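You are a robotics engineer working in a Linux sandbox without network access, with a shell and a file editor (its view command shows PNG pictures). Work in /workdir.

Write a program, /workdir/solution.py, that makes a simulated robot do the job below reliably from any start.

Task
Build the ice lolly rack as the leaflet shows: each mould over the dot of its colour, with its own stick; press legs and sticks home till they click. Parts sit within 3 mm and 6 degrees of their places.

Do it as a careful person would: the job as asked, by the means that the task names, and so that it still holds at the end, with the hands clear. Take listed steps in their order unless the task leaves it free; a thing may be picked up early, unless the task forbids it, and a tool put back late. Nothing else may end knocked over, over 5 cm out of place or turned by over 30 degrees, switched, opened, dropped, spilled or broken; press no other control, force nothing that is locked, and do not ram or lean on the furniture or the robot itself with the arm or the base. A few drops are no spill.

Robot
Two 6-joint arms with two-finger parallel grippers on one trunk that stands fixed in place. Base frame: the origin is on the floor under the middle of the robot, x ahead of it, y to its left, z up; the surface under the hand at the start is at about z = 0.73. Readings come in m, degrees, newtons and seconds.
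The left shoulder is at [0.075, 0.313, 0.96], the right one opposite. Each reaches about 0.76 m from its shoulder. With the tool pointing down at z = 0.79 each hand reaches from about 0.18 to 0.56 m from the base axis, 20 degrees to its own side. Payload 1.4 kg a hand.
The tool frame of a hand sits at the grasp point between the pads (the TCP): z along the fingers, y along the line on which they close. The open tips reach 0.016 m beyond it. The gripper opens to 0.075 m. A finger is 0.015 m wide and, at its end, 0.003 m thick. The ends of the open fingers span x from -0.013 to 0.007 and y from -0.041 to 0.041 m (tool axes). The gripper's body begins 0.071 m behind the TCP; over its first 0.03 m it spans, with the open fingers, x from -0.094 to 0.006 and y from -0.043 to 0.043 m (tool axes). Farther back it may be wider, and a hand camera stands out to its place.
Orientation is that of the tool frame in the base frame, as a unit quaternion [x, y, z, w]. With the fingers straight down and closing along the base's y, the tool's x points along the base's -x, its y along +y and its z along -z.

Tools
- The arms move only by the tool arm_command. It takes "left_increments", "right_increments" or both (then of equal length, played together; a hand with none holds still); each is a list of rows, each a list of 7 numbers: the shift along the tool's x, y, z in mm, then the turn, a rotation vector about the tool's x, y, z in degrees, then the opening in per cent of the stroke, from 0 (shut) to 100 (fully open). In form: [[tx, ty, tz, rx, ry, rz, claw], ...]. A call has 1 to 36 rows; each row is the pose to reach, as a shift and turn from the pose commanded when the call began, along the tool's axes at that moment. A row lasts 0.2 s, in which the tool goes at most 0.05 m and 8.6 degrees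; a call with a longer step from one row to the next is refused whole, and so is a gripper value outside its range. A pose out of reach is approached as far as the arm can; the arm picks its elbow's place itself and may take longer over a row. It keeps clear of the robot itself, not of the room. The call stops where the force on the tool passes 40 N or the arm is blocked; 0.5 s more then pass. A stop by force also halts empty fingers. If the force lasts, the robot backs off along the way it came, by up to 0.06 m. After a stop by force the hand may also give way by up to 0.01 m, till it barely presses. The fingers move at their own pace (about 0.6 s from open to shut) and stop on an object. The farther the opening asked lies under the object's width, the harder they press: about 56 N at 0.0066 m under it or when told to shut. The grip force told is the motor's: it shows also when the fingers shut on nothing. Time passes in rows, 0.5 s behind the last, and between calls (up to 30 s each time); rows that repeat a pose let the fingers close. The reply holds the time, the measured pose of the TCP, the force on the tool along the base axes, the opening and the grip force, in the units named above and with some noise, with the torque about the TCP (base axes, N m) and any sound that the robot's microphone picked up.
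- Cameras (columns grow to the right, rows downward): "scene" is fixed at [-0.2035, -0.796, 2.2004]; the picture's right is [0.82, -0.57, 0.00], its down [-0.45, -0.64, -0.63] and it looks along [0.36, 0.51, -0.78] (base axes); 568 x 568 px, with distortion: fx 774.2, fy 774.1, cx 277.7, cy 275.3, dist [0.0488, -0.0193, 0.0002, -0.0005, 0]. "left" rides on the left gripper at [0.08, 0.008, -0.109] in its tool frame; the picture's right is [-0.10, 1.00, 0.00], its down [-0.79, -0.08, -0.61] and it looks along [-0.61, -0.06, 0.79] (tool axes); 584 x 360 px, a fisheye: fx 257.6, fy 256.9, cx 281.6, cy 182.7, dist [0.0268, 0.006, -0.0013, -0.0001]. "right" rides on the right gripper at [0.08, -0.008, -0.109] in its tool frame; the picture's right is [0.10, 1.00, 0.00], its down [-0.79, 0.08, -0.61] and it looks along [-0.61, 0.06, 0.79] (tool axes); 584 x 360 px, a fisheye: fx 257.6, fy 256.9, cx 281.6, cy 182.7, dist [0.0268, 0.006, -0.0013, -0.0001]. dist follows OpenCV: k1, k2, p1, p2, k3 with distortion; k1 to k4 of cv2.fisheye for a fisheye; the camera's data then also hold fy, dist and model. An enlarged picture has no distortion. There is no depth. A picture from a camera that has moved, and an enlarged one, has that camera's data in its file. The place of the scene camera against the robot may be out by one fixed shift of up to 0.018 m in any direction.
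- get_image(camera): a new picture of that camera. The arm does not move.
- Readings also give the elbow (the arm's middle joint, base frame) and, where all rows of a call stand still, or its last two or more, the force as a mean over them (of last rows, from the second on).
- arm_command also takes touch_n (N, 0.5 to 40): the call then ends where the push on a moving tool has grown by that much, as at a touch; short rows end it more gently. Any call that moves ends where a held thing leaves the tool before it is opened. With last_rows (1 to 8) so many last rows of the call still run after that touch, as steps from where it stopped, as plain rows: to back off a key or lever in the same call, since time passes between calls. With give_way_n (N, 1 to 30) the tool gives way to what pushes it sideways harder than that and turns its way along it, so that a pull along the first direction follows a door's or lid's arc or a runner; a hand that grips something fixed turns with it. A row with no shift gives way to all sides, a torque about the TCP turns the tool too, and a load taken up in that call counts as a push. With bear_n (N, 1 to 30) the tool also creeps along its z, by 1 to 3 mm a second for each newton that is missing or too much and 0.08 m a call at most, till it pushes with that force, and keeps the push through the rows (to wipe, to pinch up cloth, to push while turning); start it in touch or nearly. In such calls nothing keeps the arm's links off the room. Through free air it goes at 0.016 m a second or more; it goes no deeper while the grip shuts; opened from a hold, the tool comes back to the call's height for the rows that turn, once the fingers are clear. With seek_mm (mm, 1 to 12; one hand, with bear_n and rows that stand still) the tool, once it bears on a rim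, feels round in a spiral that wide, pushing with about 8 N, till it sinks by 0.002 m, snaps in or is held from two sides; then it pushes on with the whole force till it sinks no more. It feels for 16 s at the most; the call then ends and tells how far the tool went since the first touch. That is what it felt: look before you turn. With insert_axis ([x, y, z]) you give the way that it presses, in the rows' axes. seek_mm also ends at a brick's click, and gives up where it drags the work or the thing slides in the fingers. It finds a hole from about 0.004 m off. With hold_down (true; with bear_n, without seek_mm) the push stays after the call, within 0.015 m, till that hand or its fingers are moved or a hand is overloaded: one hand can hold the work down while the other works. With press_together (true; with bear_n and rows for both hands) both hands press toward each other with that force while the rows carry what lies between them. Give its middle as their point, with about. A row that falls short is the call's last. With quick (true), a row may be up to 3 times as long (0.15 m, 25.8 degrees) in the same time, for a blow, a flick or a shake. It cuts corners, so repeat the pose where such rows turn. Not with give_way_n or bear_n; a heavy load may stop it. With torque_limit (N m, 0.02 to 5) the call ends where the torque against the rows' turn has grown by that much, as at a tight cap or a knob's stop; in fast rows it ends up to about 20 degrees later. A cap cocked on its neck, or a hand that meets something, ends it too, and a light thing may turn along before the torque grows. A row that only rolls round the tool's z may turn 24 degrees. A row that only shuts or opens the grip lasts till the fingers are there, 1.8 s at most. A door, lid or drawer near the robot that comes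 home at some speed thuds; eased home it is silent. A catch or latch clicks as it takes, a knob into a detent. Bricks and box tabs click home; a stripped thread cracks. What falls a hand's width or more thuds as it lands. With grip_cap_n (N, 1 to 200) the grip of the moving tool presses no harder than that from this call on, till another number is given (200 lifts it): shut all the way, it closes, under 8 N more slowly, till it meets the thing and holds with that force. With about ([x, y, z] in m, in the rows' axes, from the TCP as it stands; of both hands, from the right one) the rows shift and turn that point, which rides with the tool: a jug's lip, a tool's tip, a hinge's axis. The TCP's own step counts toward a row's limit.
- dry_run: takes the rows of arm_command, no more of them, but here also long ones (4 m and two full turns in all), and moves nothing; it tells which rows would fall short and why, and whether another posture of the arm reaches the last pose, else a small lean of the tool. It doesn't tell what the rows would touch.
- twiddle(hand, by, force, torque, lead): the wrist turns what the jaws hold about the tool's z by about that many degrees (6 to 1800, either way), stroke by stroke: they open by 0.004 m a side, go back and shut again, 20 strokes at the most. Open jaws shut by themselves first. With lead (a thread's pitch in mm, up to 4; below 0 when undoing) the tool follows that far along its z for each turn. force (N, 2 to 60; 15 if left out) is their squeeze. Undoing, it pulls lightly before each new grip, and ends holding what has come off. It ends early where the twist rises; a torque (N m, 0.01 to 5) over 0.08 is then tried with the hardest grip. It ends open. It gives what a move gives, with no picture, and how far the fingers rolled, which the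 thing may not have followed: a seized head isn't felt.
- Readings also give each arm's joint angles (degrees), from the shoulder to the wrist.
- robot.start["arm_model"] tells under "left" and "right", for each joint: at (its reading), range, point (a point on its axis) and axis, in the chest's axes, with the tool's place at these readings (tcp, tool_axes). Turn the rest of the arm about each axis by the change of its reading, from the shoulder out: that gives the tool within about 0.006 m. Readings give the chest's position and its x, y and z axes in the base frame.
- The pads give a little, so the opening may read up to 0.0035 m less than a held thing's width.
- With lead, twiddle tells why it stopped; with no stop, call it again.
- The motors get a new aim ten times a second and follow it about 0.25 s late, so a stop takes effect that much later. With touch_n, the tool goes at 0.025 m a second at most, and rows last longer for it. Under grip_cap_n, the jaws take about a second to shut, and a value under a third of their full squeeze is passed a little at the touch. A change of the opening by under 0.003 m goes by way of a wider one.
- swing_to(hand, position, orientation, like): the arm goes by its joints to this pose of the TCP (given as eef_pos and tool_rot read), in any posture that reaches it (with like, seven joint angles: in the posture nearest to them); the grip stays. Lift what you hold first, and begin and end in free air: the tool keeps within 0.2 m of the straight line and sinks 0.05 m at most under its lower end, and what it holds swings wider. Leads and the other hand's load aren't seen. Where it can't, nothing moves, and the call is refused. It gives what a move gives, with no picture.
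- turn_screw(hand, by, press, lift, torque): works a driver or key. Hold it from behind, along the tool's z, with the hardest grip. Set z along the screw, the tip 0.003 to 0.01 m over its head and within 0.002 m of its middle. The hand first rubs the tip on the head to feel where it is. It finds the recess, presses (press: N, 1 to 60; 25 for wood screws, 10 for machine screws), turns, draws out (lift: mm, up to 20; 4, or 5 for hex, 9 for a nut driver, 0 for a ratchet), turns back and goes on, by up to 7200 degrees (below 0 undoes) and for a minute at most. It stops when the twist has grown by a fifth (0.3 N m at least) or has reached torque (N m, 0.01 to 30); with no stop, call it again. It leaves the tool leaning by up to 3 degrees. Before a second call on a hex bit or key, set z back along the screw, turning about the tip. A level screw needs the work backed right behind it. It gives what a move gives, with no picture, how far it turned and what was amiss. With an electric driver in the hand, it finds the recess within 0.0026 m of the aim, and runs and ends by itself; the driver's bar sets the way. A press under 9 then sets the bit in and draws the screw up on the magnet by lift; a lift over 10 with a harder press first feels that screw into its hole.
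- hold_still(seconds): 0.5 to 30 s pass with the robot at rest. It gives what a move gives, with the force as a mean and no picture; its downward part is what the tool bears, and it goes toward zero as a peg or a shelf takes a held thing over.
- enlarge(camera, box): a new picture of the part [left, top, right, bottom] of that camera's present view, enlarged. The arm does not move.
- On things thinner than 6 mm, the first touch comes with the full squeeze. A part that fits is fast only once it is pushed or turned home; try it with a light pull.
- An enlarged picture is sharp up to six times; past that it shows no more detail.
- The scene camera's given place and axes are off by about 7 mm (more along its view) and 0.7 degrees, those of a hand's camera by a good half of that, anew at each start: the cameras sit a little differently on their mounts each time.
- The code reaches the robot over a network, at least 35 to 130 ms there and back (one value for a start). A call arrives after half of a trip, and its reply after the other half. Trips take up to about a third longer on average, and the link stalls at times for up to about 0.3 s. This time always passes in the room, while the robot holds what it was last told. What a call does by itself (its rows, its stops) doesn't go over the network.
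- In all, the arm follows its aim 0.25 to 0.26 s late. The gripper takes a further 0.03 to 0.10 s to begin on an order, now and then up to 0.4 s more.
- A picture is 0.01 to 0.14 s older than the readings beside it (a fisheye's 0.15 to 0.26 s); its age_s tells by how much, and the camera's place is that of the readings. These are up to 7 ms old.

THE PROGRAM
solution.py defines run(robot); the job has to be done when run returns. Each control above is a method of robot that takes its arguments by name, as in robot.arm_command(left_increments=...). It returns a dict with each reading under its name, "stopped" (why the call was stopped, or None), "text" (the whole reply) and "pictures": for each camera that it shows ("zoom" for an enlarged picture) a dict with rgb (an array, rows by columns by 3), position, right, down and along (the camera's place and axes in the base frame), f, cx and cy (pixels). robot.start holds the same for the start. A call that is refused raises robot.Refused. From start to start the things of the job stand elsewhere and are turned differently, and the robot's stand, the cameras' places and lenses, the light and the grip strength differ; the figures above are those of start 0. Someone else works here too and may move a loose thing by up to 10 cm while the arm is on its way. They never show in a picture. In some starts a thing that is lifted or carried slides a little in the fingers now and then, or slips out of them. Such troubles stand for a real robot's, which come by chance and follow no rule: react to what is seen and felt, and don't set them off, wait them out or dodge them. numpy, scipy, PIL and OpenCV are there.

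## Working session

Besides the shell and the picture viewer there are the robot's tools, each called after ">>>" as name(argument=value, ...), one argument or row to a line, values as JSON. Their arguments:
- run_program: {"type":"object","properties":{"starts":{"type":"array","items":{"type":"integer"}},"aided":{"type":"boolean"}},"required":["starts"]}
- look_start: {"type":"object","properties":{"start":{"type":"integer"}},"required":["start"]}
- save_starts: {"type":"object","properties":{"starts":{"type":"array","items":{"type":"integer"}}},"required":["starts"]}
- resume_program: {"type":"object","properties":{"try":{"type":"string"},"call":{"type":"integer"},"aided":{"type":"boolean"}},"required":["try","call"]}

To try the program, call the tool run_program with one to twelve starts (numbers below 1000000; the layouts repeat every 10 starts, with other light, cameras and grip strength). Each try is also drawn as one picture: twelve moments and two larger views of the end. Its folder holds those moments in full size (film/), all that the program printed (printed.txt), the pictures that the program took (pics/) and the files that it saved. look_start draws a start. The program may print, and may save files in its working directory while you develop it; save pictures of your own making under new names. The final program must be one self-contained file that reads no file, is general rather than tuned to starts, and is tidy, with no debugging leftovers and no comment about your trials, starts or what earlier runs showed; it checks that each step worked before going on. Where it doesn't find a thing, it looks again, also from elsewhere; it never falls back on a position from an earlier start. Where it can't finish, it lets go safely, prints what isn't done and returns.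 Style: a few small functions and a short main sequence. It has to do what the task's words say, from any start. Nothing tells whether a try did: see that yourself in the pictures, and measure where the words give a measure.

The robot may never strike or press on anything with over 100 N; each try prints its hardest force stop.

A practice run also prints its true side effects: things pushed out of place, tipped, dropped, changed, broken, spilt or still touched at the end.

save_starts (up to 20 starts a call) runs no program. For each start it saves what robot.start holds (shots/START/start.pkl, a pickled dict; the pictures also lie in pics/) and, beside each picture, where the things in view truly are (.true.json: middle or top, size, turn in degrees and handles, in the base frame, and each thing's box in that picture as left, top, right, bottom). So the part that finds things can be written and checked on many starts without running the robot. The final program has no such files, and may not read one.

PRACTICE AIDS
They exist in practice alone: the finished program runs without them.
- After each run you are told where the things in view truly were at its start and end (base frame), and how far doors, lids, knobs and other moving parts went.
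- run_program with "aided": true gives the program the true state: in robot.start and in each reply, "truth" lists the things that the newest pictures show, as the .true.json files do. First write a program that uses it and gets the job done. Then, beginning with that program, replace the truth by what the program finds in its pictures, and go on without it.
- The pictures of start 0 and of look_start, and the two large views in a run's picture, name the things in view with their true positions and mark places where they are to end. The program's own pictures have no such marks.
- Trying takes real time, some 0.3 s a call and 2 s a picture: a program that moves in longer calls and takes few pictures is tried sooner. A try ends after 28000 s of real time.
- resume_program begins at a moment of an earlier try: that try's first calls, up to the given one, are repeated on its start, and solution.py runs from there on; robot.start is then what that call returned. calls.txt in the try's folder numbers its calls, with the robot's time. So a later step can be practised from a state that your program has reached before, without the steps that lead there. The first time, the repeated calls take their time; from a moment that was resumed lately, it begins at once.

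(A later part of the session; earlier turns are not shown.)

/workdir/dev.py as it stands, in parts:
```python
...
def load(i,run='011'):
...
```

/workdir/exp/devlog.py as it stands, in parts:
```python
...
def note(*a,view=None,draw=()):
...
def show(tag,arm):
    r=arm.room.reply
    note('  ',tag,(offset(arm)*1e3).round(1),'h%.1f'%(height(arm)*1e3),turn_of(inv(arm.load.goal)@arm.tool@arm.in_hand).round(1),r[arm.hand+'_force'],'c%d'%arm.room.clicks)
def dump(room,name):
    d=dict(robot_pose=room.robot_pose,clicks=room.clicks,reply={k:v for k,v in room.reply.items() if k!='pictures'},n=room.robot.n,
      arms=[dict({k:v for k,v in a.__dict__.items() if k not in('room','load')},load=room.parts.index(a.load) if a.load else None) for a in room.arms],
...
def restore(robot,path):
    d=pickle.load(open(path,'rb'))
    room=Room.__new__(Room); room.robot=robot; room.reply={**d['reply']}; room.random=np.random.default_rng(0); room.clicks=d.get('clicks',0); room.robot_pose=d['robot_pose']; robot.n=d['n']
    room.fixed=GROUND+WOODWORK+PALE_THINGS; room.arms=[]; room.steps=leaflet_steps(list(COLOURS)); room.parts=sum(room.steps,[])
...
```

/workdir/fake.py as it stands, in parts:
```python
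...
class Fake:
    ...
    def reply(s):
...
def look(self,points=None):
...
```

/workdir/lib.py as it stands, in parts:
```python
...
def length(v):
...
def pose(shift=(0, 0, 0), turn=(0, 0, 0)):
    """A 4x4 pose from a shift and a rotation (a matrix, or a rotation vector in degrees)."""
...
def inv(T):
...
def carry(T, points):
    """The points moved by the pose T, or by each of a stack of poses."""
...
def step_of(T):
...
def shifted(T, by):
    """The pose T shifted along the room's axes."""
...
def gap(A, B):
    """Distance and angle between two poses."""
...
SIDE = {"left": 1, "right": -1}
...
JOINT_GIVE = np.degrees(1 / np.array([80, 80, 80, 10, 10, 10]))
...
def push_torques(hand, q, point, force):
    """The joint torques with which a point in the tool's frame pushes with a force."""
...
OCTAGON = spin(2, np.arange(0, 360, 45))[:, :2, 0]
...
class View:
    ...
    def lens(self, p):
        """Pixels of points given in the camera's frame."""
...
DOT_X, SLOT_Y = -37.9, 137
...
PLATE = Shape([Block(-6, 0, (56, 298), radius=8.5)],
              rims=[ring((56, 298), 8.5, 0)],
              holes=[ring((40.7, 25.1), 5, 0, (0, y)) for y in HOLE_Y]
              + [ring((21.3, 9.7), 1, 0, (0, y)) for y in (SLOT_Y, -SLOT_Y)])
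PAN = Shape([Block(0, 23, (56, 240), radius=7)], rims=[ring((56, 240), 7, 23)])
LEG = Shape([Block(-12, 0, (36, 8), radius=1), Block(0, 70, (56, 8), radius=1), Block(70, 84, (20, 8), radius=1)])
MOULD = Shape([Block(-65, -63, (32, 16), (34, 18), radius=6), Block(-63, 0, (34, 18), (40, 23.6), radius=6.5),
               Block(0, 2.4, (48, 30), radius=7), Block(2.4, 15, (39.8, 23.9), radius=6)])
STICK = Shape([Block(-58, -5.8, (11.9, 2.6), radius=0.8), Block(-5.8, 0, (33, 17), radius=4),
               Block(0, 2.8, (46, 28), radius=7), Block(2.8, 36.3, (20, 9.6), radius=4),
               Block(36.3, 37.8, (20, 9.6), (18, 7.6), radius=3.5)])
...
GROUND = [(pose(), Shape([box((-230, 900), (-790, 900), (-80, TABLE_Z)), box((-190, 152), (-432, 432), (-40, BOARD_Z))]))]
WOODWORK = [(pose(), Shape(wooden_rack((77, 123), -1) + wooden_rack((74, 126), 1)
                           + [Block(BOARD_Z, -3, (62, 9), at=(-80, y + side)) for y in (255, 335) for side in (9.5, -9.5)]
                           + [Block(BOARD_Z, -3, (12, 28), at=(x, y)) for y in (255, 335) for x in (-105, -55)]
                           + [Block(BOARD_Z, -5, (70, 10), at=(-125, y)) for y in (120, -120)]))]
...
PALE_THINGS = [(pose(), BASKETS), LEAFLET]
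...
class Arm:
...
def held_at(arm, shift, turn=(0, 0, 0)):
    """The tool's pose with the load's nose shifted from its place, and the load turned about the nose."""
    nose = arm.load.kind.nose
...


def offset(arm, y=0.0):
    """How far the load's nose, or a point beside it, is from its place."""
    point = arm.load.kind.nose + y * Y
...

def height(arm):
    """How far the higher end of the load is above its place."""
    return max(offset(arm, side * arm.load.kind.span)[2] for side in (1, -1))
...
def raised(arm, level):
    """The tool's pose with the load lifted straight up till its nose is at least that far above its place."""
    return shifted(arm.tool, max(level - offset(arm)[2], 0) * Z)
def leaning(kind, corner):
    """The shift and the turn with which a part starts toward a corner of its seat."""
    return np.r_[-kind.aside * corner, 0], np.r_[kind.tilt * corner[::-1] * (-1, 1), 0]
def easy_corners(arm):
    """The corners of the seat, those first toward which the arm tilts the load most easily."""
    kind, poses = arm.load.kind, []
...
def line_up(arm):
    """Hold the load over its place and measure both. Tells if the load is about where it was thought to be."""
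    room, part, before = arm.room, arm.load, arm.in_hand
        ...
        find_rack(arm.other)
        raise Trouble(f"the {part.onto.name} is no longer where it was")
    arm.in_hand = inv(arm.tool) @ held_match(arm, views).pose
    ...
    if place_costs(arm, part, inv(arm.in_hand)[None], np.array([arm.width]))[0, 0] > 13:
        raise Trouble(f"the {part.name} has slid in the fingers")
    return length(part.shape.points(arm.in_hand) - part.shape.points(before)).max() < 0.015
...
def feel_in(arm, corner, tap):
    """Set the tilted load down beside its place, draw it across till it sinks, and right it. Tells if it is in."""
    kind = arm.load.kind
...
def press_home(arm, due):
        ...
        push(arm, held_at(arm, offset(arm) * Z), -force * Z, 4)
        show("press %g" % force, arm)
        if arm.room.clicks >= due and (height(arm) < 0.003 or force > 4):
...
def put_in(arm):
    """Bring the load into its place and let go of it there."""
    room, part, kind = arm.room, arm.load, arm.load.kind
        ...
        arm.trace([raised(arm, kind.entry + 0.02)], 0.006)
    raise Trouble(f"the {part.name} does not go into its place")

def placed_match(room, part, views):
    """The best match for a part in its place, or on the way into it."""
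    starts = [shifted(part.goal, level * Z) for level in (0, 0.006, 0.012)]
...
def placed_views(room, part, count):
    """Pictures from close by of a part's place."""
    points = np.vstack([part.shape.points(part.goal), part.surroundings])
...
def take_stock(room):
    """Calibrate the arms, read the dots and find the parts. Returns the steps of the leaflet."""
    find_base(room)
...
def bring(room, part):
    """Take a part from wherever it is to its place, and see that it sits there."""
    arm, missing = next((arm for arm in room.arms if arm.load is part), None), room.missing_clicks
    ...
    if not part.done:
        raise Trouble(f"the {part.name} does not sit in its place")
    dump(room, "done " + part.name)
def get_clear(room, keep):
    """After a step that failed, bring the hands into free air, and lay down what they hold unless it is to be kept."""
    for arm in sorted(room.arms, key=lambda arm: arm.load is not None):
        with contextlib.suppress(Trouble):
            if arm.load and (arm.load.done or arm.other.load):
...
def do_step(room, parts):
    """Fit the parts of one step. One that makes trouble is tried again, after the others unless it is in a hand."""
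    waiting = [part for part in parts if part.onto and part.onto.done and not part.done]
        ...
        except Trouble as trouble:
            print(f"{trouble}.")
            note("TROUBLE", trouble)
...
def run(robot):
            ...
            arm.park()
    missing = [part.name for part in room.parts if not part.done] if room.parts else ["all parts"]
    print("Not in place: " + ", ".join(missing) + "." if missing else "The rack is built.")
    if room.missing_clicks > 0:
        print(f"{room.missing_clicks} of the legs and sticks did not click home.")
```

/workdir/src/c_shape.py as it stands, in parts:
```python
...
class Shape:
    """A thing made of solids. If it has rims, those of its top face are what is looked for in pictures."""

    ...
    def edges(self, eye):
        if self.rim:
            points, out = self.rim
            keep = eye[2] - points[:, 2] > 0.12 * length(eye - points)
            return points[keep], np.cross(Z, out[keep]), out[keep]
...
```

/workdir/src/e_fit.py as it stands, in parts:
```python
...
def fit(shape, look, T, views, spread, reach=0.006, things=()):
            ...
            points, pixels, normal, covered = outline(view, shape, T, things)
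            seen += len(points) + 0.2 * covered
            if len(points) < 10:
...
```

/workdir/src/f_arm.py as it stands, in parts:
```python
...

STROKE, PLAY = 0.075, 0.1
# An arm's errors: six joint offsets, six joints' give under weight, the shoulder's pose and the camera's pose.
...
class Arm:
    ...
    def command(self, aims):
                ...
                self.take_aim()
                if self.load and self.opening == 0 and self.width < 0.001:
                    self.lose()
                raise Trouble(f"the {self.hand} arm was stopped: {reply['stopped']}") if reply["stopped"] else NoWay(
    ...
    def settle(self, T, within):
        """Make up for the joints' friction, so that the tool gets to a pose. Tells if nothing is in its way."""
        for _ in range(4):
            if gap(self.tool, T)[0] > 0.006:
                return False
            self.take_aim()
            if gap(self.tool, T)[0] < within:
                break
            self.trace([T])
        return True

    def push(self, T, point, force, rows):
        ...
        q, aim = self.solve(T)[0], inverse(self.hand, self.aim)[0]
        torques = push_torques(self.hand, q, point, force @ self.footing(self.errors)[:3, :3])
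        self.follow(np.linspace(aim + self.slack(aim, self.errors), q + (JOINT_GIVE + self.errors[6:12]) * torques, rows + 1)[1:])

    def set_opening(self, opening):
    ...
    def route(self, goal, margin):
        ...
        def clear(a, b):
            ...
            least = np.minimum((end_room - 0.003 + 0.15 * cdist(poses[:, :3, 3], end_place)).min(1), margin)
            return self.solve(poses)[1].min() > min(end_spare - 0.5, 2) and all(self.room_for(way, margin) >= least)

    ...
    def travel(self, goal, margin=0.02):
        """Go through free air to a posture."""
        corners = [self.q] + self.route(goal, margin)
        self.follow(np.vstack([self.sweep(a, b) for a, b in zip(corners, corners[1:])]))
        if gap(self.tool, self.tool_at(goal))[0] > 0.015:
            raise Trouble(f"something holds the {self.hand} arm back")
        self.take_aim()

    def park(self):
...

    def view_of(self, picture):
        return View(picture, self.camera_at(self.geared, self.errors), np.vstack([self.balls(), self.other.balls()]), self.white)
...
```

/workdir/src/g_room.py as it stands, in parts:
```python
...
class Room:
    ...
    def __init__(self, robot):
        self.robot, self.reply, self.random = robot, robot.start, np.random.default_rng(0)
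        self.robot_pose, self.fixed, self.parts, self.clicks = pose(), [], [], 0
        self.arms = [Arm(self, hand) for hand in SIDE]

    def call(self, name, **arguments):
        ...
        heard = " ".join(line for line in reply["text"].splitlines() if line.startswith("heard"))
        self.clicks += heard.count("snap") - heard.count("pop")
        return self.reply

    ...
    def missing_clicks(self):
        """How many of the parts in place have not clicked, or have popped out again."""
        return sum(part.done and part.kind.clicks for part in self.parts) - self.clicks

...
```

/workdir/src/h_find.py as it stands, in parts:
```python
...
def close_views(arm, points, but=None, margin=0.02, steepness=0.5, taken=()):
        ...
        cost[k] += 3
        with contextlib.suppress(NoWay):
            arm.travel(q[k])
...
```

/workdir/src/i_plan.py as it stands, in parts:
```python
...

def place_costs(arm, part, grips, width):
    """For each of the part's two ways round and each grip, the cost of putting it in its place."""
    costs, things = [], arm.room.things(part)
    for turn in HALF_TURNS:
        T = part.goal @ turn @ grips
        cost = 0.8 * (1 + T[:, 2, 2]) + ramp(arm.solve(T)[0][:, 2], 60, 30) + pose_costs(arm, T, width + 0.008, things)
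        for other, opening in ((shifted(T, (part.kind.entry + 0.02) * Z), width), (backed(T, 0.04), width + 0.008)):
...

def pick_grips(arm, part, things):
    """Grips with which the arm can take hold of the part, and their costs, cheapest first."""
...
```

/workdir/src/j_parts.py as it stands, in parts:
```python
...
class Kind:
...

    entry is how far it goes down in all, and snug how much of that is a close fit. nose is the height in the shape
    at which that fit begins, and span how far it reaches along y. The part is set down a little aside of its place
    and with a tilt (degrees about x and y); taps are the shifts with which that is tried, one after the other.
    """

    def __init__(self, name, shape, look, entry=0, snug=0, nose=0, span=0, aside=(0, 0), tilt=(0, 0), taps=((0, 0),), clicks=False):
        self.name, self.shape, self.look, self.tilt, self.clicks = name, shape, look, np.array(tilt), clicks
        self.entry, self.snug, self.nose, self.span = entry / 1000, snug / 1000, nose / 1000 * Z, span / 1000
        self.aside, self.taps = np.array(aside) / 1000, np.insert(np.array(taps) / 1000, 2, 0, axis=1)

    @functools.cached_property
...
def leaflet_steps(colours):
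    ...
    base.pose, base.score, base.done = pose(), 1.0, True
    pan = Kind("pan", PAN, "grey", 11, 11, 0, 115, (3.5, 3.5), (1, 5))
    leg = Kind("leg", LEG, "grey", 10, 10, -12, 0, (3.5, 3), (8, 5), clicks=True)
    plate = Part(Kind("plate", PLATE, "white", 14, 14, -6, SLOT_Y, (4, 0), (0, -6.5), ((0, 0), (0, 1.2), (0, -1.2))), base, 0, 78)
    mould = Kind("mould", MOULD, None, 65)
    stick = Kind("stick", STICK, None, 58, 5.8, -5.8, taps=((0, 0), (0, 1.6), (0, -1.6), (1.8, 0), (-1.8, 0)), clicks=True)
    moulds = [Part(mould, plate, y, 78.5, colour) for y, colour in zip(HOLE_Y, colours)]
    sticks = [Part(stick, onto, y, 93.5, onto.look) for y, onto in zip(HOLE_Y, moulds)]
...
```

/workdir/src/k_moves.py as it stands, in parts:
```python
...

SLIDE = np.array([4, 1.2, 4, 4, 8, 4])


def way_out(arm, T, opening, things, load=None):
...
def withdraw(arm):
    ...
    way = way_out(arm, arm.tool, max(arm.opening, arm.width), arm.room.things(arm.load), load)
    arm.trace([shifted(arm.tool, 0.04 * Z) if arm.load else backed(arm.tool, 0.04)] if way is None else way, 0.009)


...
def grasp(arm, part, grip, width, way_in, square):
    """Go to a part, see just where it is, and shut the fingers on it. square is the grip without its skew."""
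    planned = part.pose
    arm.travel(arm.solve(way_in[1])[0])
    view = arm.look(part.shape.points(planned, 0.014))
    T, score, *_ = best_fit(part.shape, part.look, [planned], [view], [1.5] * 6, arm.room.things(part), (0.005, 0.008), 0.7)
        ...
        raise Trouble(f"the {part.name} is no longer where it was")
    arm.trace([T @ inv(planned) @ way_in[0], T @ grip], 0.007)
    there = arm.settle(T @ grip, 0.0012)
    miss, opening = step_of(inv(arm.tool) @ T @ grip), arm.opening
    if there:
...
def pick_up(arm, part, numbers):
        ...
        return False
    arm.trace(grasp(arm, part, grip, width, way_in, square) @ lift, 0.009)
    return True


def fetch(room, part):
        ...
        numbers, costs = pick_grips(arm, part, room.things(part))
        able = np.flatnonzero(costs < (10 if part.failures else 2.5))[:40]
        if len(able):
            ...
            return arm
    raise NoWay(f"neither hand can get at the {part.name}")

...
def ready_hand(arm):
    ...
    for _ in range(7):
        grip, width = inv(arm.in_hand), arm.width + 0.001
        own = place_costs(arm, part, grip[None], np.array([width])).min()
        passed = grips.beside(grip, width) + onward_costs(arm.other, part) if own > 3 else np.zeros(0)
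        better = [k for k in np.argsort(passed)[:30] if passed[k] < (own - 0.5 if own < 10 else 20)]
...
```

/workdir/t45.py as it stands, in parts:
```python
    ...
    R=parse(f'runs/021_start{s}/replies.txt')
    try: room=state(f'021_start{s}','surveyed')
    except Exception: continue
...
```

```bash
cd /workdir && python3 - <<'E'
import re
def sub(f,a,b,n=1):
    s=open('src/'+f).read(); assert s.count(a)>=1,(f,a); 
    if n==1: assert s.count(a)==1,(f,a,s.count(a))
    open('src/'+f,'w').write(s.replace(a,b))
# shapes: flat things seen from below; covered outlines
sub('c_shape.py','''        if self.rim:
            points, out = self.rim
''','''        if self.rim and eye[2] > self.middle[2]:
            points, out = self.rim
''')
sub('c_shape.py','If it has rims, those of its top face are what is looked for in pictures.','If it has rims, those of its top face are what is looked for in pictures from above.')
sub('e_fit.py','seen += len(points) + 0.2 * covered','seen += len(points) + (0.02 if shape.rim else 0.2) * covered')
# arm
sub('f_arm.py','''                if self.load and self.opening == 0 and self.width < 0.001:
''','''                if self.load and self.opening == 0 and (self.width < 0.001 or "left the tool" in reply["text"]):
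''')
sub('f_arm.py','''        for _ in range(4):
            if gap(self.tool, T)[0] > 0.006:
                return False
            self.take_aim()
            if gap(self.tool, T)[0] < within:
                break
            self.trace([T])
        return True
''','''        for most in (0.011, 0.007, 0.005, 0.005):
            if gap(self.tool, T)[0] > most:
                return False
            self.take_aim()
            if gap(self.tool, T)[0] < within:
                break
            self.trace([T])
        return True

    def thread(self, poses):
        """Move the tool from pose to pose, the more exactly the less room it has. Tells if nothing was in its way."""
        for T in poses:
            self.trace([T], 0.008)
            if not self.settle(T, max(0.5 * self.room_for(self.solve(T[None])[0])[0], 0.0012)):
                return False
        return True
''')
sub('f_arm.py','''        torques = push_torques(self.hand, q, point, force @ self.footing(self.errors)[:3, :3])
        self.follow(np.linspace(aim + self.slack(aim, self.errors), q + (JOINT_GIVE + self.errors[6:12]) * torques, rows + 1)[1:])
''','''        beyond = (JOINT_GIVE + self.errors[6:12]) * push_torques(self.hand, q, point, force @ self.footing(self.errors)[:3, :3])
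        beyond /= max(gap(self.tool_at(q + beyond), T)[0] / MOST_LAG, 1)
        self.follow(np.linspace(aim + self.slack(aim, self.errors), q + beyond, rows + 1)[1:])
''')
sub('f_arm.py','STROKE, PLAY = 0.075, 0.1','STROKE, PLAY, MOST_LAG = 0.075, 0.1, 0.09')
sub('f_arm.py','''return self.solve(poses)[1].min() > min(end_spare - 0.5, 2) and all(self.room_for(way, margin) >= least)''',
 '''return all(self.solve(poses)[1] > min(end_spare - 0.5, 2)) and all(self.room_for(way, margin) >= least)''')
sub('f_arm.py','''        """Go through free air to a posture."""
        corners = [self.q] + self.route(goal, margin)
        self.follow(np.vstack([self.sweep(a, b) for a, b in zip(corners, corners[1:])]))
        if gap(self.tool, self.tool_at(goal))[0] > 0.015:
            raise Trouble(f"something holds the {self.hand} arm back")
        self.take_aim()
''','''        """Go through free air to a posture, and back again over a stretch on which something holds the arm."""
        corners = [self.q] + self.route(goal, margin)
        way = np.vstack([corners[0]] + [self.sweep(a, b) for a, b in zip(corners, corners[1:])])
        for k in range(0, len(way) - 1, 17):
            stretch = way[k:k + 18]
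            self.follow(stretch[1:])
            if gap(self.tool, self.tool_at(stretch[-1]))[0] > 0.018:
                self.follow(stretch[::-1])
                self.take_aim()
                raise Trouble(f"something holds the {self.hand} arm back")
        self.take_aim()
''')
sub('f_arm.py','''    def view_of(self, picture):''','''    def sees(self, points):
        """Whether most of the points lie in the camera's field."""
        pixels = self.fisheye.lens(carry(inv(self.camera_at(self.geared, self.errors)), points))
        return ((pixels > 0) & (pixels < self.fisheye.size)).all(1).mean() > 0.6

    def view_of(self, picture):''')
# room
sub('g_room.py','''        self.robot_pose, self.fixed, self.parts, self.clicks = pose(), [], [], 0
''','''        self.robot_pose, self.fixed, self.parts, self.snaps, self.pops = pose(), [], [], 0, 0
''')
sub('g_room.py','''        self.clicks += heard.count("snap") - heard.count("pop")
''','''        self.snaps, self.pops = self.snaps + heard.count("snap"), self.pops + heard.count("pop")
''')
sub('g_room.py','for part in self.parts) - self.clicks','for part in self.parts) - self.snaps + self.pops')
sub('g_room.py','contextlib.suppress(NoWay)','contextlib.suppress(Trouble)',0)
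sub('h_find.py','contextlib.suppress(NoWay)','contextlib.suppress(Trouble)')
# plan
sub('i_plan.py','''def place_costs(arm, part, grips, width):
    """For each of the part's two ways round and each grip, the cost of putting it in its place."""
    costs, things = [], arm.room.things(part)
    for turn in HALF_TURNS:
        T = part.goal @ turn @ grips
''','''def place_costs(arm, part, grips, width, short=0.0):
    """For each of the part's two ways round and each grip, the cost of putting it in its place, or so far above."""
    costs, things = [], arm.room.things(part)
    for turn in HALF_TURNS:
        T = shifted(part.goal @ turn @ grips, short * Z)
''')
sub('i_plan.py','''def pick_grips(arm''','''def held_costs(arm):
    """The cost of putting the load in its place as it is held, for each of its two ways round."""
    return place_costs(arm, arm.load, inv(arm.in_hand)[None], np.array([arm.width + 0.001]), arm.load.kind.drop)[:, 0]


def pick_grips(arm''')
# parts
sub('j_parts.py','''    entry is how far it goes down in all, and snug how much of that is a close fit. nose is the height in the shape
    at which that fit begins, and span how far it reaches along y. The part is set down a little aside of its place
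    and with a tilt (degrees about x and y); taps are the shifts with which that is tried, one after the other.
    """

    def __init__(self, name, shape, look, entry=0, snug=0, nose=0, span=0, aside=(0, 0), tilt=(0, 0), taps=((0, 0),), clicks=False):
        self.name, self.shape, self.look, self.tilt, self.clicks = name, shape, look, np.array(tilt), clicks
        self.entry, self.snug, self.nose, self.span = entry / 1000, snug / 1000, nose / 1000 * Z, span / 1000
        self.aside, self.taps = np.array(aside) / 1000, np.insert(np.array(taps) / 1000, 2, 0, axis=1)
''','''    entry is how far it goes down in all, and drop how much of that it may slide by itself. nose is the height in the
    shape that counts for the fit, and span how far that reaches along y. A part with a thin end is lowered straight
    to the height lead. A blunt one is set down a little aside of its place and with a tilt (degrees about x and y).
    """

    def __init__(self, name, shape, look, entry=0, drop=0, nose=0, span=0, lead=0, aside=(0, 0), tilt=(0, 0), clicks=False):
        self.name, self.shape, self.look, self.tilt, self.clicks = name, shape, look, np.array(tilt), clicks
        self.entry, self.drop, self.span, self.lead = np.array([entry, drop, span, lead]) / 1000
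        self.nose, self.aside = nose / 1000 * Z, np.array(aside) / 1000
''')
sub('j_parts.py','''    pan = Kind("pan", PAN, "grey", 11, 11, 0, 115, (3.5, 3.5), (1, 5))
    leg = Kind("leg", LEG, "grey", 10, 10, -12, 0, (3.5, 3), (8, 5), clicks=True)
    plate = Part(Kind("plate", PLATE, "white", 14, 14, -6, SLOT_Y, (4, 0), (0, -6.5), ((0, 0), (0, 1.2), (0, -1.2))), base, 0, 78)
    mould = Kind("mould", MOULD, None, 65)
    stick = Kind("stick", STICK, None, 58, 5.8, -5.8, taps=((0, 0), (0, 1.6), (0, -1.6), (1.8, 0), (-1.8, 0)), clicks=True)
''','''    pan = Kind("pan", PAN, "grey", entry=11, drop=4, span=115, aside=(3.5, 3.5), tilt=(1, 5))
    leg = Kind("leg", LEG, "grey", entry=10, nose=-12, aside=(3.5, 3), tilt=(8, 5), clicks=True)
    plate = Part(Kind("plate", PLATE, "white", entry=14, drop=2, nose=-6, span=SLOT_Y, aside=(4, 0), tilt=(0, -6.5)), base, 0, 78)
    mould = Kind("mould", MOULD, None, entry=65, drop=5, lead=14)
    stick = Kind("stick", STICK, None, entry=58, nose=-6, lead=30, clicks=True)
''')
# moves
sub('k_moves.py','''    arm.trace([shifted(arm.tool, 0.04 * Z) if arm.load else backed(arm.tool, 0.04)] if way is None else way, 0.009)
''','''    if not arm.thread([shifted(arm.tool, 0.04 * Z) if arm.load else backed(arm.tool, 0.04)] if way is None else way):
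        raise Trouble(f"the {arm.hand} hand is caught on something")
''')
sub('k_moves.py','''    planned = part.pose
    arm.travel(arm.solve(way_in[1])[0])
    view =''','''    planned, points = part.pose, part.shape.points(part.pose)
    arm.travel(arm.solve(way_in[1])[0])
    if not arm.sees(points[length(points - (planned @ grip)[:3, 3]) < 0.06]):
        arm.thread(way_in[:1])
    view =''')
sub('k_moves.py','''    arm.trace([T @ inv(planned) @ way_in[0], T @ grip], 0.007)
    there = arm.settle(T @ grip, 0.0012)
''','''    there = arm.thread([T @ inv(planned) @ way_in[0], T @ grip]) and arm.settle(T @ grip, 0.0015)
''')
sub('k_moves.py','''    arm.trace(grasp(arm, part, grip, width, way_in, square) @ lift, 0.009)
    return True
''','''    lift, start = grasp(arm, part, grip, width, way_in, square) @ lift, arm.tool
    if not arm.thread(lift):
        arm.trace([lift[0], start], 0.007)
        let_go(arm)
        raise Trouble(f"the {part.name} is caught on something")
    return True


def touch(room, spot, way=np.zeros(3)):
    """Set the shut fingertips of a hand on a spot from which they can go some way. Returns the arm and the tool's pose."""
    poses = shifted(ANY_TURNS[ANY_TURNS[:, 2, 2] < -0.45], spot) @ pose(-FINGERTIP)
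    shifts = (0.007 * Z, 0.04 * Z, way + 0.04 * Z)
    costs = np.array([sum(pose_costs(arm, shifted(poses, by), 0.003, room.things()) for by in shifts)
                      + 8 * (1 + poses[:, 2, 2]) + 99 * bool(arm.load) for arm in room.arms])
    if costs.min() > 10:
        raise NoWay("no finger reaches the spot to press on")
    which, k = np.unravel_index(costs.argmin(), costs.shape)
    arm, T = room.arms[which], poses[k]
    arm.other.park()
    arm.set_opening(0.003)
    arm.travel(arm.solve(shifted(T, 0.04 * Z))[0])
    if not arm.thread([shifted(T, 0.005 * Z)]):
        raise Trouble(f"the {arm.hand} hand is caught on something")
    arm.trace([shifted(T, -0.002 * Z)], 0.0025)
    return arm, T


def lift_off(arm):
    arm.push(arm.tool, FINGERTIP, -0.5 * Z, 4)
    arm.thread([shifted(arm.tool, 0.04 * Z)])


def drag(room, part):
    """Slide a part with a fingertip to where it can be gripped best."""
    start, points, things, costs = part.pose, part.shape.points(part.pose), room.things(part), {}
    spot = points[np.argmax(points[:, 2] - 2 * length((points - carry(start, part.shape.middle))[:, :2]))]
    for way in np.c_[np.vstack([0.035 * OCTAGON, 0.07 * OCTAGON]), np.zeros(16)]:
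        space = clearance(carry_balls(shifted(start, np.linspace(0, way, 8)), part.shape.balls), things)
        if space.min() > min(space[0], 0) - 0.002:
            part.pose = shifted(start, way)
            costs[tuple(way)] = min(pick_grips(arm, part, things)[1].min(initial=99) for arm in room.arms) + 20 * length(way)
    part.pose = start
    note("drag", costs)
    if costs:
        way = np.array(min(costs, key=costs.get))
        arm, T = touch(room, spot, way)
        arm.push(T, FINGERTIP, -2 * Z, 3)
        arm.push(shifted(T, way), FINGERTIP, -2 * Z, 12)
        part.pose = shifted(start, way)
        lift_off(arm)
''')
sub('k_moves.py','''SLIDE = np.array([4, 1.2, 4, 4, 8, 4])
''','''SLIDE = np.array([4, 1.2, 4, 4, 8, 4])
FINGERTIP = np.array([0.002, 0, 0.016])
''')
sub('k_moves.py','''able = np.flatnonzero(costs < (10 if part.failures else 2.5))[:40]''','''able = np.flatnonzero(costs < (2.5, 6, 4, 10)[part.failures % 4])[:40]''')
sub('k_moves.py','''    raise NoWay(f"neither hand can get at the {part.name}")''','''    if part.failures:
        drag(room, part)
    raise NoWay(f"neither hand can get at the {part.name}")''')
sub('k_moves.py','''        grip, width = inv(arm.in_hand), arm.width + 0.001
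        own = place_costs(arm, part, grip[None], np.array([width])).min()
        passed = grips.beside(grip, width) + ''','''        own = held_costs(arm).min()
        passed = grips.beside(inv(arm.in_hand), arm.width + 0.001) + ''')
E
grep -n "Part:" -A12 src/j_parts.py | head -5; for s in 30 31 33 35 37 38; do awk '/===== plate/{p=1} /===== red/{p=0} p' runs/021_start$s/log.txt | grep -E "over |upright|press [0-9]" | awk '{printf "%s", $5=="over"?" |":""; for(i=6;i<=NF;i++) if($i ~ /^h/) printf " %s", $i}'; echo; done
```

```text
23:class Part:
24-    """A part, its seat in the base's frame, and the part that it goes onto."""
25-
26-    def __init__(self, kind, onto=None, y=0, z=0, colour=None):
27-        self.kind, self.shape, self.look = kind, kind.shape, colour or kind.look
 | h19.2 h4.6 h2.0 h0.4 h0.5 h0.5
 | h13.2 h3.0 h2.7 h1.6 h2.1
 | h12.7 h-0.2 h-0.2 h-0.7 h-0.1
 | h19.9 h2.6
 | h19.3 h4.3 | h20.4 h3.3
 | h18.1 h7.9 h7.9 h8.4 h8.5 | h19.4 h5.1 h3.7 h3.3 h2.7
```

```bash
cd /workdir && cat > src/l_place.py <<'E'


# ---------------------------------------------------------------- putting a part in its place

CORNERS = np.array([(1, 1), (-1, -1), (1, -1), (-1, 1)])
LEVEL = X + Y


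def held_at(arm, shift, turn=(0, 0, 0)):
    """The tool's pose with the load's nose shifted from its place, and the load turned about the nose."""
    nose = arm.load.kind.nose
    return arm.load.goal @ pose(nose + shift, turn) @ pose(-nose) @ inv(arm.in_hand)


def offset(arm, y=0.0):
    """How far the load's nose, or a point beside it, is from its place."""
    point = arm.load.kind.nose + y * Y
    return carry(inv(arm.load.goal) @ arm.tool @ arm.in_hand, point) - point


def height(arm):
    """How far the higher end of the load is above its place."""
    return max(offset(arm, side * arm.load.kind.span)[2] for side in (1, -1))


def push(arm, T, force, rows):
    arm.push(T, carry(arm.in_hand, arm.load.kind.nose), arm.load.goal[:3, :3] @ force, rows)


def raised(arm, level):
    """The tool's pose with the load lifted straight up till its nose is at least that far above its place."""
    return shifted(arm.tool, max(level - offset(arm)[2], 0) * Z)


def leaning(kind, corner):
    """The shift and the turn with which a part starts toward a corner of its seat."""
    return np.r_[-kind.aside * corner, 0], np.r_[kind.tilt * corner[::-1] * (-1, 1), 0]


def easy_corners(arm):
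    """The corners of the seat, those first toward which the arm tilts the load most easily."""
    kind, poses = arm.load.kind, []
    for corner in CORNERS:
        aside, turn = leaning(kind, corner)
        poses += [held_at(arm, aside + level * Z, turn) for level in (kind.entry, kind.entry + 0.008)]
    return CORNERS[np.argsort(pose_costs(arm, np.array(poses), arm.width, arm.room.things(arm.load)).reshape(4, 2).sum(1))]


def line_up(arm):
    """Hold the load over its place and measure both. Tells if the load is about where it was thought to be."""
    room, part, before = arm.room, arm.load, arm.in_hand
    q, spare = arm.solve(held_at(arm, (part.kind.entry + 0.022) * Z))
    if clearance(arm.balls(q)[None], [], arm.other.balls(), 0.04)[0] < 0.035:
        arm.other.park()
    arm.travel(q)
    views = watch(arm, 0.0012, part.surroundings)
    if not sight_seat(room, part.onto, views):
        views += islice(close_views(arm.other, part.surroundings, part.onto, 0.04, 0.4, views), 2)
        if not sight_seat(room, part.onto, views):
            find_rack(arm.other)
            raise Trouble(f"the {part.onto.name} is no longer where it was")
    arm.in_hand = inv(arm.tool) @ held_match(arm, views).pose
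    note("in hand", step_of(arm.in_hand @ inv(before)))
    if held_costs(arm)[0] > 13:
        raise Trouble(f"the {part.name} has slid in the fingers")
    return length(part.shape.points(arm.in_hand) - part.shape.points(before)).max() < 0.015


def lower_in(arm):
    """Let the load's thin end down into its seat. Tells if nothing was in the way."""
    kind = arm.load.kind
    above = held_at(arm, (kind.entry + 0.007) * Z)
    arm.trace([raised(arm, kind.entry + 0.007), above], 0.006)
    arm.settle(above, 0.0012)
    arm.trace([held_at(arm, (kind.entry - 0.014) * Z)], 0.004)
    show("entered", arm)
    if height(arm) > kind.entry - 0.005:
        return False
    arm.trace([held_at(arm, kind.lead * Z)], 0.007)
    show("lowered", arm)
    return height(arm) < kind.lead + 0.012


def feel_in(arm, corner, tap):
    """Set the tilted load down beside its place, draw it across till it sinks, and right it. Tells if it is in."""
    kind = arm.load.kind
    aside, turn = leaning(kind, corner)
    over = held_at(arm, aside + tap + (kind.entry + 0.005) * Z, turn)
    arm.trace([raised(arm, kind.entry + 0.005), over], 0.006)
    arm.settle(over, 0.0006)
    show("over", arm)
    arm.trace([shifted(over, -0.008 * Z)], 0.0025)
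    show("low", arm)
    for share in (1, 0, -0.6, -1.2, -1.8):
        for _ in range(3):
            now, aim, before = offset(arm), share * aside + tap, height(arm)
            push(arm, held_at(arm, aim + (now[2] - 0.0015) * Z, turn), 250 * (aim - now) * LEVEL - 2.2 * Z, 3)
            show("feel %g" % share, arm)
            if not 0.6 * kind.entry < height(arm) < before - 0.001:
                break
        if height(arm) < 0.6 * kind.entry:
            break
    push(arm, held_at(arm, offset(arm) - 0.0015 * Z), -2.2 * Z, 6)
    show("upright", arm)
    return height(arm) < 0.6 * kind.entry


def press_home(arm, force, most):
    """Push the load straight down, the harder the more it sticks, till it is down or has clicked there."""
    room, part = arm.room, arm.load
    while force < most and length(offset(arm) * LEVEL) < 0.008 and height(arm) > (-0.005 if part.kind.clicks else 0.0025):
        before, snaps, clicked = height(arm), room.snaps, part.clicked
        push(arm, held_at(arm, max(offset(arm)[2] - 0.007, -0.001) * Z), -force * Z, 4)
        show("press %g" % force, arm)
        part.clicked |= part.kind.clicks and room.snaps > snaps and height(arm) < 0.003
        if clicked or part.clicked and room.missing_clicks <= 0:
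            break
        force += 1.6 * (before - height(arm) < 0.003)


def put_in(arm):
    """Bring the load into its place and let go of it there."""
    room, part, kind = arm.room, arm.load, arm.load.kind
    arm.in_hand, part.clicked = arm.in_hand @ HALF_TURNS[held_costs(arm).argmin()], False
    for attempt in range(4):
        if not line_up(arm):
            continue
        dump(room, "above " + part.name)
        if kind.lead:
            part.done = lower_in(arm)
            if part.done and kind.clicks:
                press_home(arm, 1, 13)
        else:
            missing, corner = room.missing_clicks, easy_corners(arm)[attempt % 2]
            part.done = any(feel_in(arm, corner, tap * Y) or kind.clicks and room.missing_clicks < missing for tap in (0, 0.0012, -0.0012))
            part.clicked = kind.clicks and room.missing_clicks <= missing
            if part.done and not part.clicked:
                press_home(arm, 3, 10 if kind.clicks else 7)
                part.done = part.clicked or height(arm) < kind.drop + 0.003
        if kind.clicks or not kind.lead:
            push(arm, arm.tool, -1.0 * Z, 5)
            show("relaxed", arm)
        if part.done:
            return let_go(arm)
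        arm.trace([raised(arm, kind.entry + 0.02)], 0.006)
    raise Trouble(f"the {part.name} does not go into its place")


# ---------------------------------------------------------------- checking and pressing what is in the rack

def placed_match(room, part, views):
    """The best match for a part in its place, or on the way into it."""
    starts = [shifted(part.goal, level * Z) for level in np.arange(0, part.kind.entry / 2 + 0.007, 0.006)]
    return best_fit(part.shape, part.look, starts, views, [3] * 6, room.things(part), (0.005,), 0.72)


def rise(part, T):
    """How far a part at the pose T stands out of its seat; infinite if it is not in the seat at all."""
    moves = part.shape.points(T) - min((part.shape.points(part.goal @ turn) for turn in HALF_TURNS),
                                       key=lambda points: length(points - part.shape.points(T)).max())
    inside = length(moves * LEVEL).max() < 0.012 and np.abs(moves[:, 2]).max() < part.kind.entry - 0.003
    return np.abs(moves[:, 2].mean()) + 0.3 * np.ptp(moves[:, 2]) if inside else np.inf


def seen_rise(room, part, views):
    """How far the pictures show the part to stand out of its seat."""
    sight_seat(room, part.onto.onto if part.shape is STICK else part.onto, views)
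    match = placed_match(room, part, views)
    for view in views: note("sits", part.name, match.score, step_of(inv(part.goal) @ match.pose), 1e3 * rise(part, match.pose), view=view, draw=[(match.pose, part.shape)])
    return rise(part, match.pose) if match.score > 0.4 else np.inf


def placed_views(room, part, count):
    """Pictures from close by of a part's place."""
    points = np.vstack([part.shape.points(part.goal), part.surroundings])
    return list(islice(close_views(nearer_arm(room, part.goal[:3, 3]), points, part), count))


def press_on(room, part, pushes):
    """Press on the top of a part in the rack with the fingertips, with pairs of forces (sideways, down), till it clicks."""
    top = part.shape.corners[:, 2].max() * Z + (0.019 * X if part.shape is MOULD else 0)
    seen, snaps = placed_match(room, part, placed_views(room, part, 2)), room.snaps
    spot, goal = carry(seen.pose if seen.score > 0.5 else part.goal, top), carry(part.goal, top)
    arm, T = touch(room, spot)
    for side, down in pushes:
        for _ in range(5):
            tip = carry(arm.tool, FINGERTIP)
            if room.snaps > snaps and (part.shape is LEG or room.missing_clicks <= 0) or length((tip - spot) * LEVEL) > 0.012:
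                break
            arm.push(shifted(T, (goal - spot) * LEVEL + (max(tip[2] - 0.004, goal[2]) - spot[2]) * Z), FINGERTIP, side * Y - down * Z, 4)
            note("  press on", part.name, side, down, (carry(arm.tool, FINGERTIP) - goal) * 1e3, room.missing_clicks)
            if carry(arm.tool, FINGERTIP)[2] > tip[2] - 0.003:
                break
    part.clicked |= room.snaps > snaps
    lift_off(arm)


def secure(room):
    """Press on the legs, which may have popped out, and on the sticks, till no click is missing."""
    legs, sticks = ([part for part in room.parts if part.done and part.shape is shape] for shape in (LEG, STICK))
    light, hard = [(0, 3), (0, 6)], [(0, 4), (0, 8), (1.5, 6), (-1.5, 6)]
    unsure = [(part, STICK_PUSHES) for part in sticks if not part.clicked]
    rounds = [[(leg, light) for leg in legs], unsure, [(leg, hard) for leg in legs],
              [(leg, hard) for leg in legs], [(part, STICK_PUSHES) for part in sticks], 2 * [(leg, hard) for leg in legs]]
    for part, pushes in chain(*rounds):
        if room.missing_clicks > 0:
            with going_on(room):
                press_on(room, part, pushes)


STICK_PUSHES = [(0, 4), (0, 7), (0, 10), (0, 13)]


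def confirm(room, part):
    """See that a part sits in its place; press it down if it stands out."""
    points = widened(np.vstack([part.shape.points(part.goal), part.surroundings]), 0.015)
    out = seen_rise(room, part, [arm.look(points) for arm in room.arms if arm.sees(points)])
    for attempt in range(3):
        if out < 0.0028:
            return
        if attempt == 1 and out < np.inf:
            press_on(room, part, STICK_PUSHES if part.shape is STICK else [(0, 2), (0, 5)])
        elif attempt == 1:
            find_rack(nearer_arm(room, part.goal[:3, 3]))
        out = seen_rise(room, part, placed_views(room, part, 3))
    if out >= 0.0028:
        part.done = part.shape is STICK and out < np.inf
        raise Trouble(f"the {part.name} does not sit in its place")
E
cat > src/m_main.py <<'E'


# ---------------------------------------------------------------- the job

def take_stock(room):
    """Calibrate the arms, read the dots and find the parts. Returns the steps of the leaflet."""
    find_base(room)
    views = []
    for arm in room.arms:
        calibrate_arm(arm)
        views += survey(arm)
    steps = leaflet_steps(dot_colours(views))
    room.fixed, room.parts = GROUND + WOODWORK + PALE_THINGS, sum(steps, [])
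    find_parts(room, views)
    note([(part.name, round(float(part.score), 2)) for part in room.parts])
    dump(room, "surveyed")
    return steps


def bring(room, part):
    """Take a part from wherever it is to its place, and see that it sits there."""
    arm = next((arm for arm in room.arms if arm.load is part), None)
    if arm is None:
        locate(room, part)
        part.done = rise(part, part.pose) < (np.inf if part.shape is STICK else 0.0025)
    if not part.done:
        arm = arm or fetch(room, part)
        dump(room, "held " + part.name)
        put_in(ready_hand(arm))
    part.pose = part.goal
    confirm(room, part)
    dump(room, "done " + part.name)


def get_clear(room, keep):
    """After a step that failed, bring the hands into free air, and lay down what they hold unless it is to be kept."""
    for arm in sorted(room.arms, key=lambda arm: arm.load is not None):
        with contextlib.suppress(Trouble):
            if arm.load and (arm.load.done or arm.other.load):
                let_go(arm)
            elif arm.room_for(arm.q[None], 0.02)[0] < 0.012:
                withdraw(arm)
            if arm.load and not keep:
                put_down(arm)


@contextlib.contextmanager
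def going_on(room, part=None):
    """Go on after a step that makes trouble, and count that against the part."""
    try:
        yield
    except Trouble as trouble:
        print(f"{trouble}.")
        note("TROUBLE", trouble)
        if part:
            part.failures += 1
        get_clear(room, keep=bool(part) and part.failures % 3 > 0)


def do_step(room, parts):
    """Fit the parts of one step. One that makes trouble is tried again, after the others unless it is in a hand."""
    waiting = [part for part in parts if part.onto and part.onto.done and not part.done]
    while waiting:
        part = waiting.pop(0)
        note("=====", part.name, part.failures)
        with going_on(room, part):
            bring(room, part)
        if part.failures < 12 and not part.done:
            waiting.insert(0 if any(arm.load for arm in room.arms) else len(waiting), part)


def review(room):
    """Look the rack over, and see to each part that does not show in its place."""
    parts = [part for part in room.parts if part.done and part.shape in (PLATE, MOULD, STICK)]
    for arm in room.arms:
        mine = [part for part in parts if part.shape is PLATE or part.seat[1, 3] * SIDE[arm.hand] > 0]
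        with going_on(room):
            arm.other.park()
            points = np.vstack([part.shape.points(part.goal) for part in mine])
            points = points[carry(inv(room.parts[0].pose), points)[:, 1] * SIDE[arm.hand] > -0.01]
            views = list(islice(close_views(arm, points, steepness=0.3), 3))
            doubtful = [part for part in mine if seen_rise(room, part, views) > 0.0028]
            for part in doubtful:
                confirm(room, part)


def build(room, steps):
    for step in steps:
        do_step(room, step)
        secure(room)
        if not any(part.done for part in step) or (len(step) < 3 and not all(part.done for part in step)):
            return


def run(robot):
    room = Room(robot)
    with going_on(room):
        steps = take_stock(room)
        for _ in range(2):
            build(room, steps)
            if steps[3][0].done:
                review(room)
            if all(part.done for part in room.parts) and room.missing_clicks <= 0:
                break
    get_clear(room, keep=False)
    for arm in room.arms:
        with going_on(room):
            arm.park()
    missing = [part.name for part in room.parts if not part.done] if room.parts else ["all parts"]
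    print("Not in place: " + ", ".join(missing) + "." if missing else "All parts are in place.")
    if room.missing_clicks > 0:
        print(f"{room.missing_clicks} of the legs and sticks did not click home.")
E
sed -i "s/'c%d'%arm.room.clicks/'m%d'%arm.room.missing_clicks/; s/clicks=room.clicks,/clicks=(room.snaps,room.pops),/; s/room.clicks=d.get('clicks',0);/room.snaps,room.pops=d['clicks'] if isinstance(d.get('clicks'),tuple) else (d.get('clicks',0),0);/" exp/devlog.py; cat fake.py
```

```text
"""offline kinematic stand-in: perception stubbed, planning real"""
import sys, os, time, pickle, traceback
sys.path.insert(0,'/workdir')
import lib
from dev import *
T0=time.time()
class Fake:
    Refused=RuntimeError
    def __init__(s,start,room): s.start=start; s.room=room; s.n=0; s.t=0; s.aim={h:tool_of(h,start) for h in SIDE}; s.open={h:.075 for h in SIDE}; s.stop={h:0 for h in SIDE}; s.pics=0; s.text=''
    def reply(s):
        r=dict(stopped=None,text=s.text,t=s.t); s.text=''
        for h,T in s.aim.items():
            q,sp=inverse(h,T); sg=-SIDE[h]
            if sp<-2: print('   !!! joint limit',h,q,sp)
            r[h+'_eef_pos']=T[:3,3]; r[h+'_tool_rot']=Rotation.from_matrix(T[:3,:3]).as_quat(); r[h+'_opening']=max(s.open[h],s.stop[h]); r[h+'_force']=np.zeros(3)
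            r[h+'_joint angles']=[sg*q[0],q[1],0,q[2],q[3],90+sg*q[4],sg*q[5]]
        s.n+=1; return r
    def arm_command(s,**k):
        for h in SIDE:
            rows=k.get(h+'_increments')
            if rows:
                P=np.array([np.eye(4)]+[nudge(r[:6]) for r in rows]); far,ang=gap(P[:-1],P[1:])
                assert far.max()<=.05 and ang.max()<=8.6 and len(rows)<=36,(far,ang)
                s.aim[h]=s.aim[h]@P[-1]; s.open[h]=rows[-1][6]/100*.075; s.t+=.2*len(rows)+.65
                if s.open[h]>s.stop[h]+.002 and s.open[h]>0 and getattr(s,'held',{}).get(h): s.stop[h]=0; s.held[h]=False
        return s.reply()
    def hold_still(s,seconds): s.t+=seconds+.15; return s.reply()
def note(*a,view=None,draw=()):
    f=lambda x: '%.4g'%x if isinstance(x,float) else str(x)
    if a[0]=='  press on': R.clicks+=1
    if a[0] in('in hand','watch','onto','pre-grasp','sits','inspect','gripped'): return
    print('#%d t%.0f c%.0f'%(R.robot.n,R.robot.t,time.time()-T0),*map(f,a),flush=True)
def show(tag,arm):
    if tag=='press 3': arm.room.clicks+=arm.load.kind.clicks*(arm.room.random.random()>MISS)
MISS=float(os.environ.get('MISS',0))
lib.note=note; lib.show=show; lib.dump=lambda *a:None
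def look(self,points=None):
    self.room.call('hold_still',seconds=.5); self.room.robot.pics+=1; self.room.robot.n+=1
    v=View.__new__(View); v.T=self.camera_at(self.read,self.errors); v.size=np.array([584,360]); v.f=self.fisheye.f; v.centre=self.fisheye.centre; v.dist=self.fisheye.dist; return v
Arm.look=look
lib.fit=lambda shape,look,T,views,*a,**k:Match(T,.95,np.eye(6)*1e-2 if len(views)>1 else np.eye(6)*9)
lib.guesses=lambda *a,**k:[]
def push(self,T,point,force,rows):
    if force[2]<-2 and self.load: T=held_at(self,np.zeros(3))
    self.follow(np.linspace(self.q,self.solve(T)[0],rows+1)[1:])
Arm.push=push
_grasp=lib.grasp
def grasp(arm,part,grip,width,*a):
    _so=arm.set_opening
    def so(o,**k):
        if o==0: R.robot.stop[arm.hand]=width-.001; R.robot.held[arm.hand]=True
        _so(o,**k)
    arm.set_opening=so
    try: return _grasp(arm,part,grip,width,*a)
    finally: del arm.set_opening
lib.grasp=grasp
def setup(i):
    global R
    room=load(i); room.views=None; F=pickle.load(open(f'/workdir/v/found{i}.pkl','rb'))
    room.steps=leaflet_steps(list(COLOURS)); room.parts=sum(room.steps,[])
    for p,k in zip(room.parts[1:],(13,14,15,12,*range(12))):
        T=shifted(F[k],.001*Z); h=clearance(carry_balls(T[None],p.shape.balls),room.fixed)[0]; p.pose=shifted(T,-Z*min(h,0)); p.score=.9
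    room.robot=Fake(room.robot.start,room); room.robot.held={}; room.reply=room.robot.reply(); R=room
    return room
if __name__=='__main__':
  for i in map(int,sys.argv[1:]):
    room=setup(i); print('LAYOUT',i); T0=time.time()
    try: build(room,room.steps)
    except Exception: traceback.print_exc(file=sys.stdout)
    print('END',i,[p.name for p in room.parts if not p.done],'calls',room.robot.n,'pics',room.robot.pics,'t',round(room.robot.t),'cpu',round(time.time()-T0),flush=True)
```

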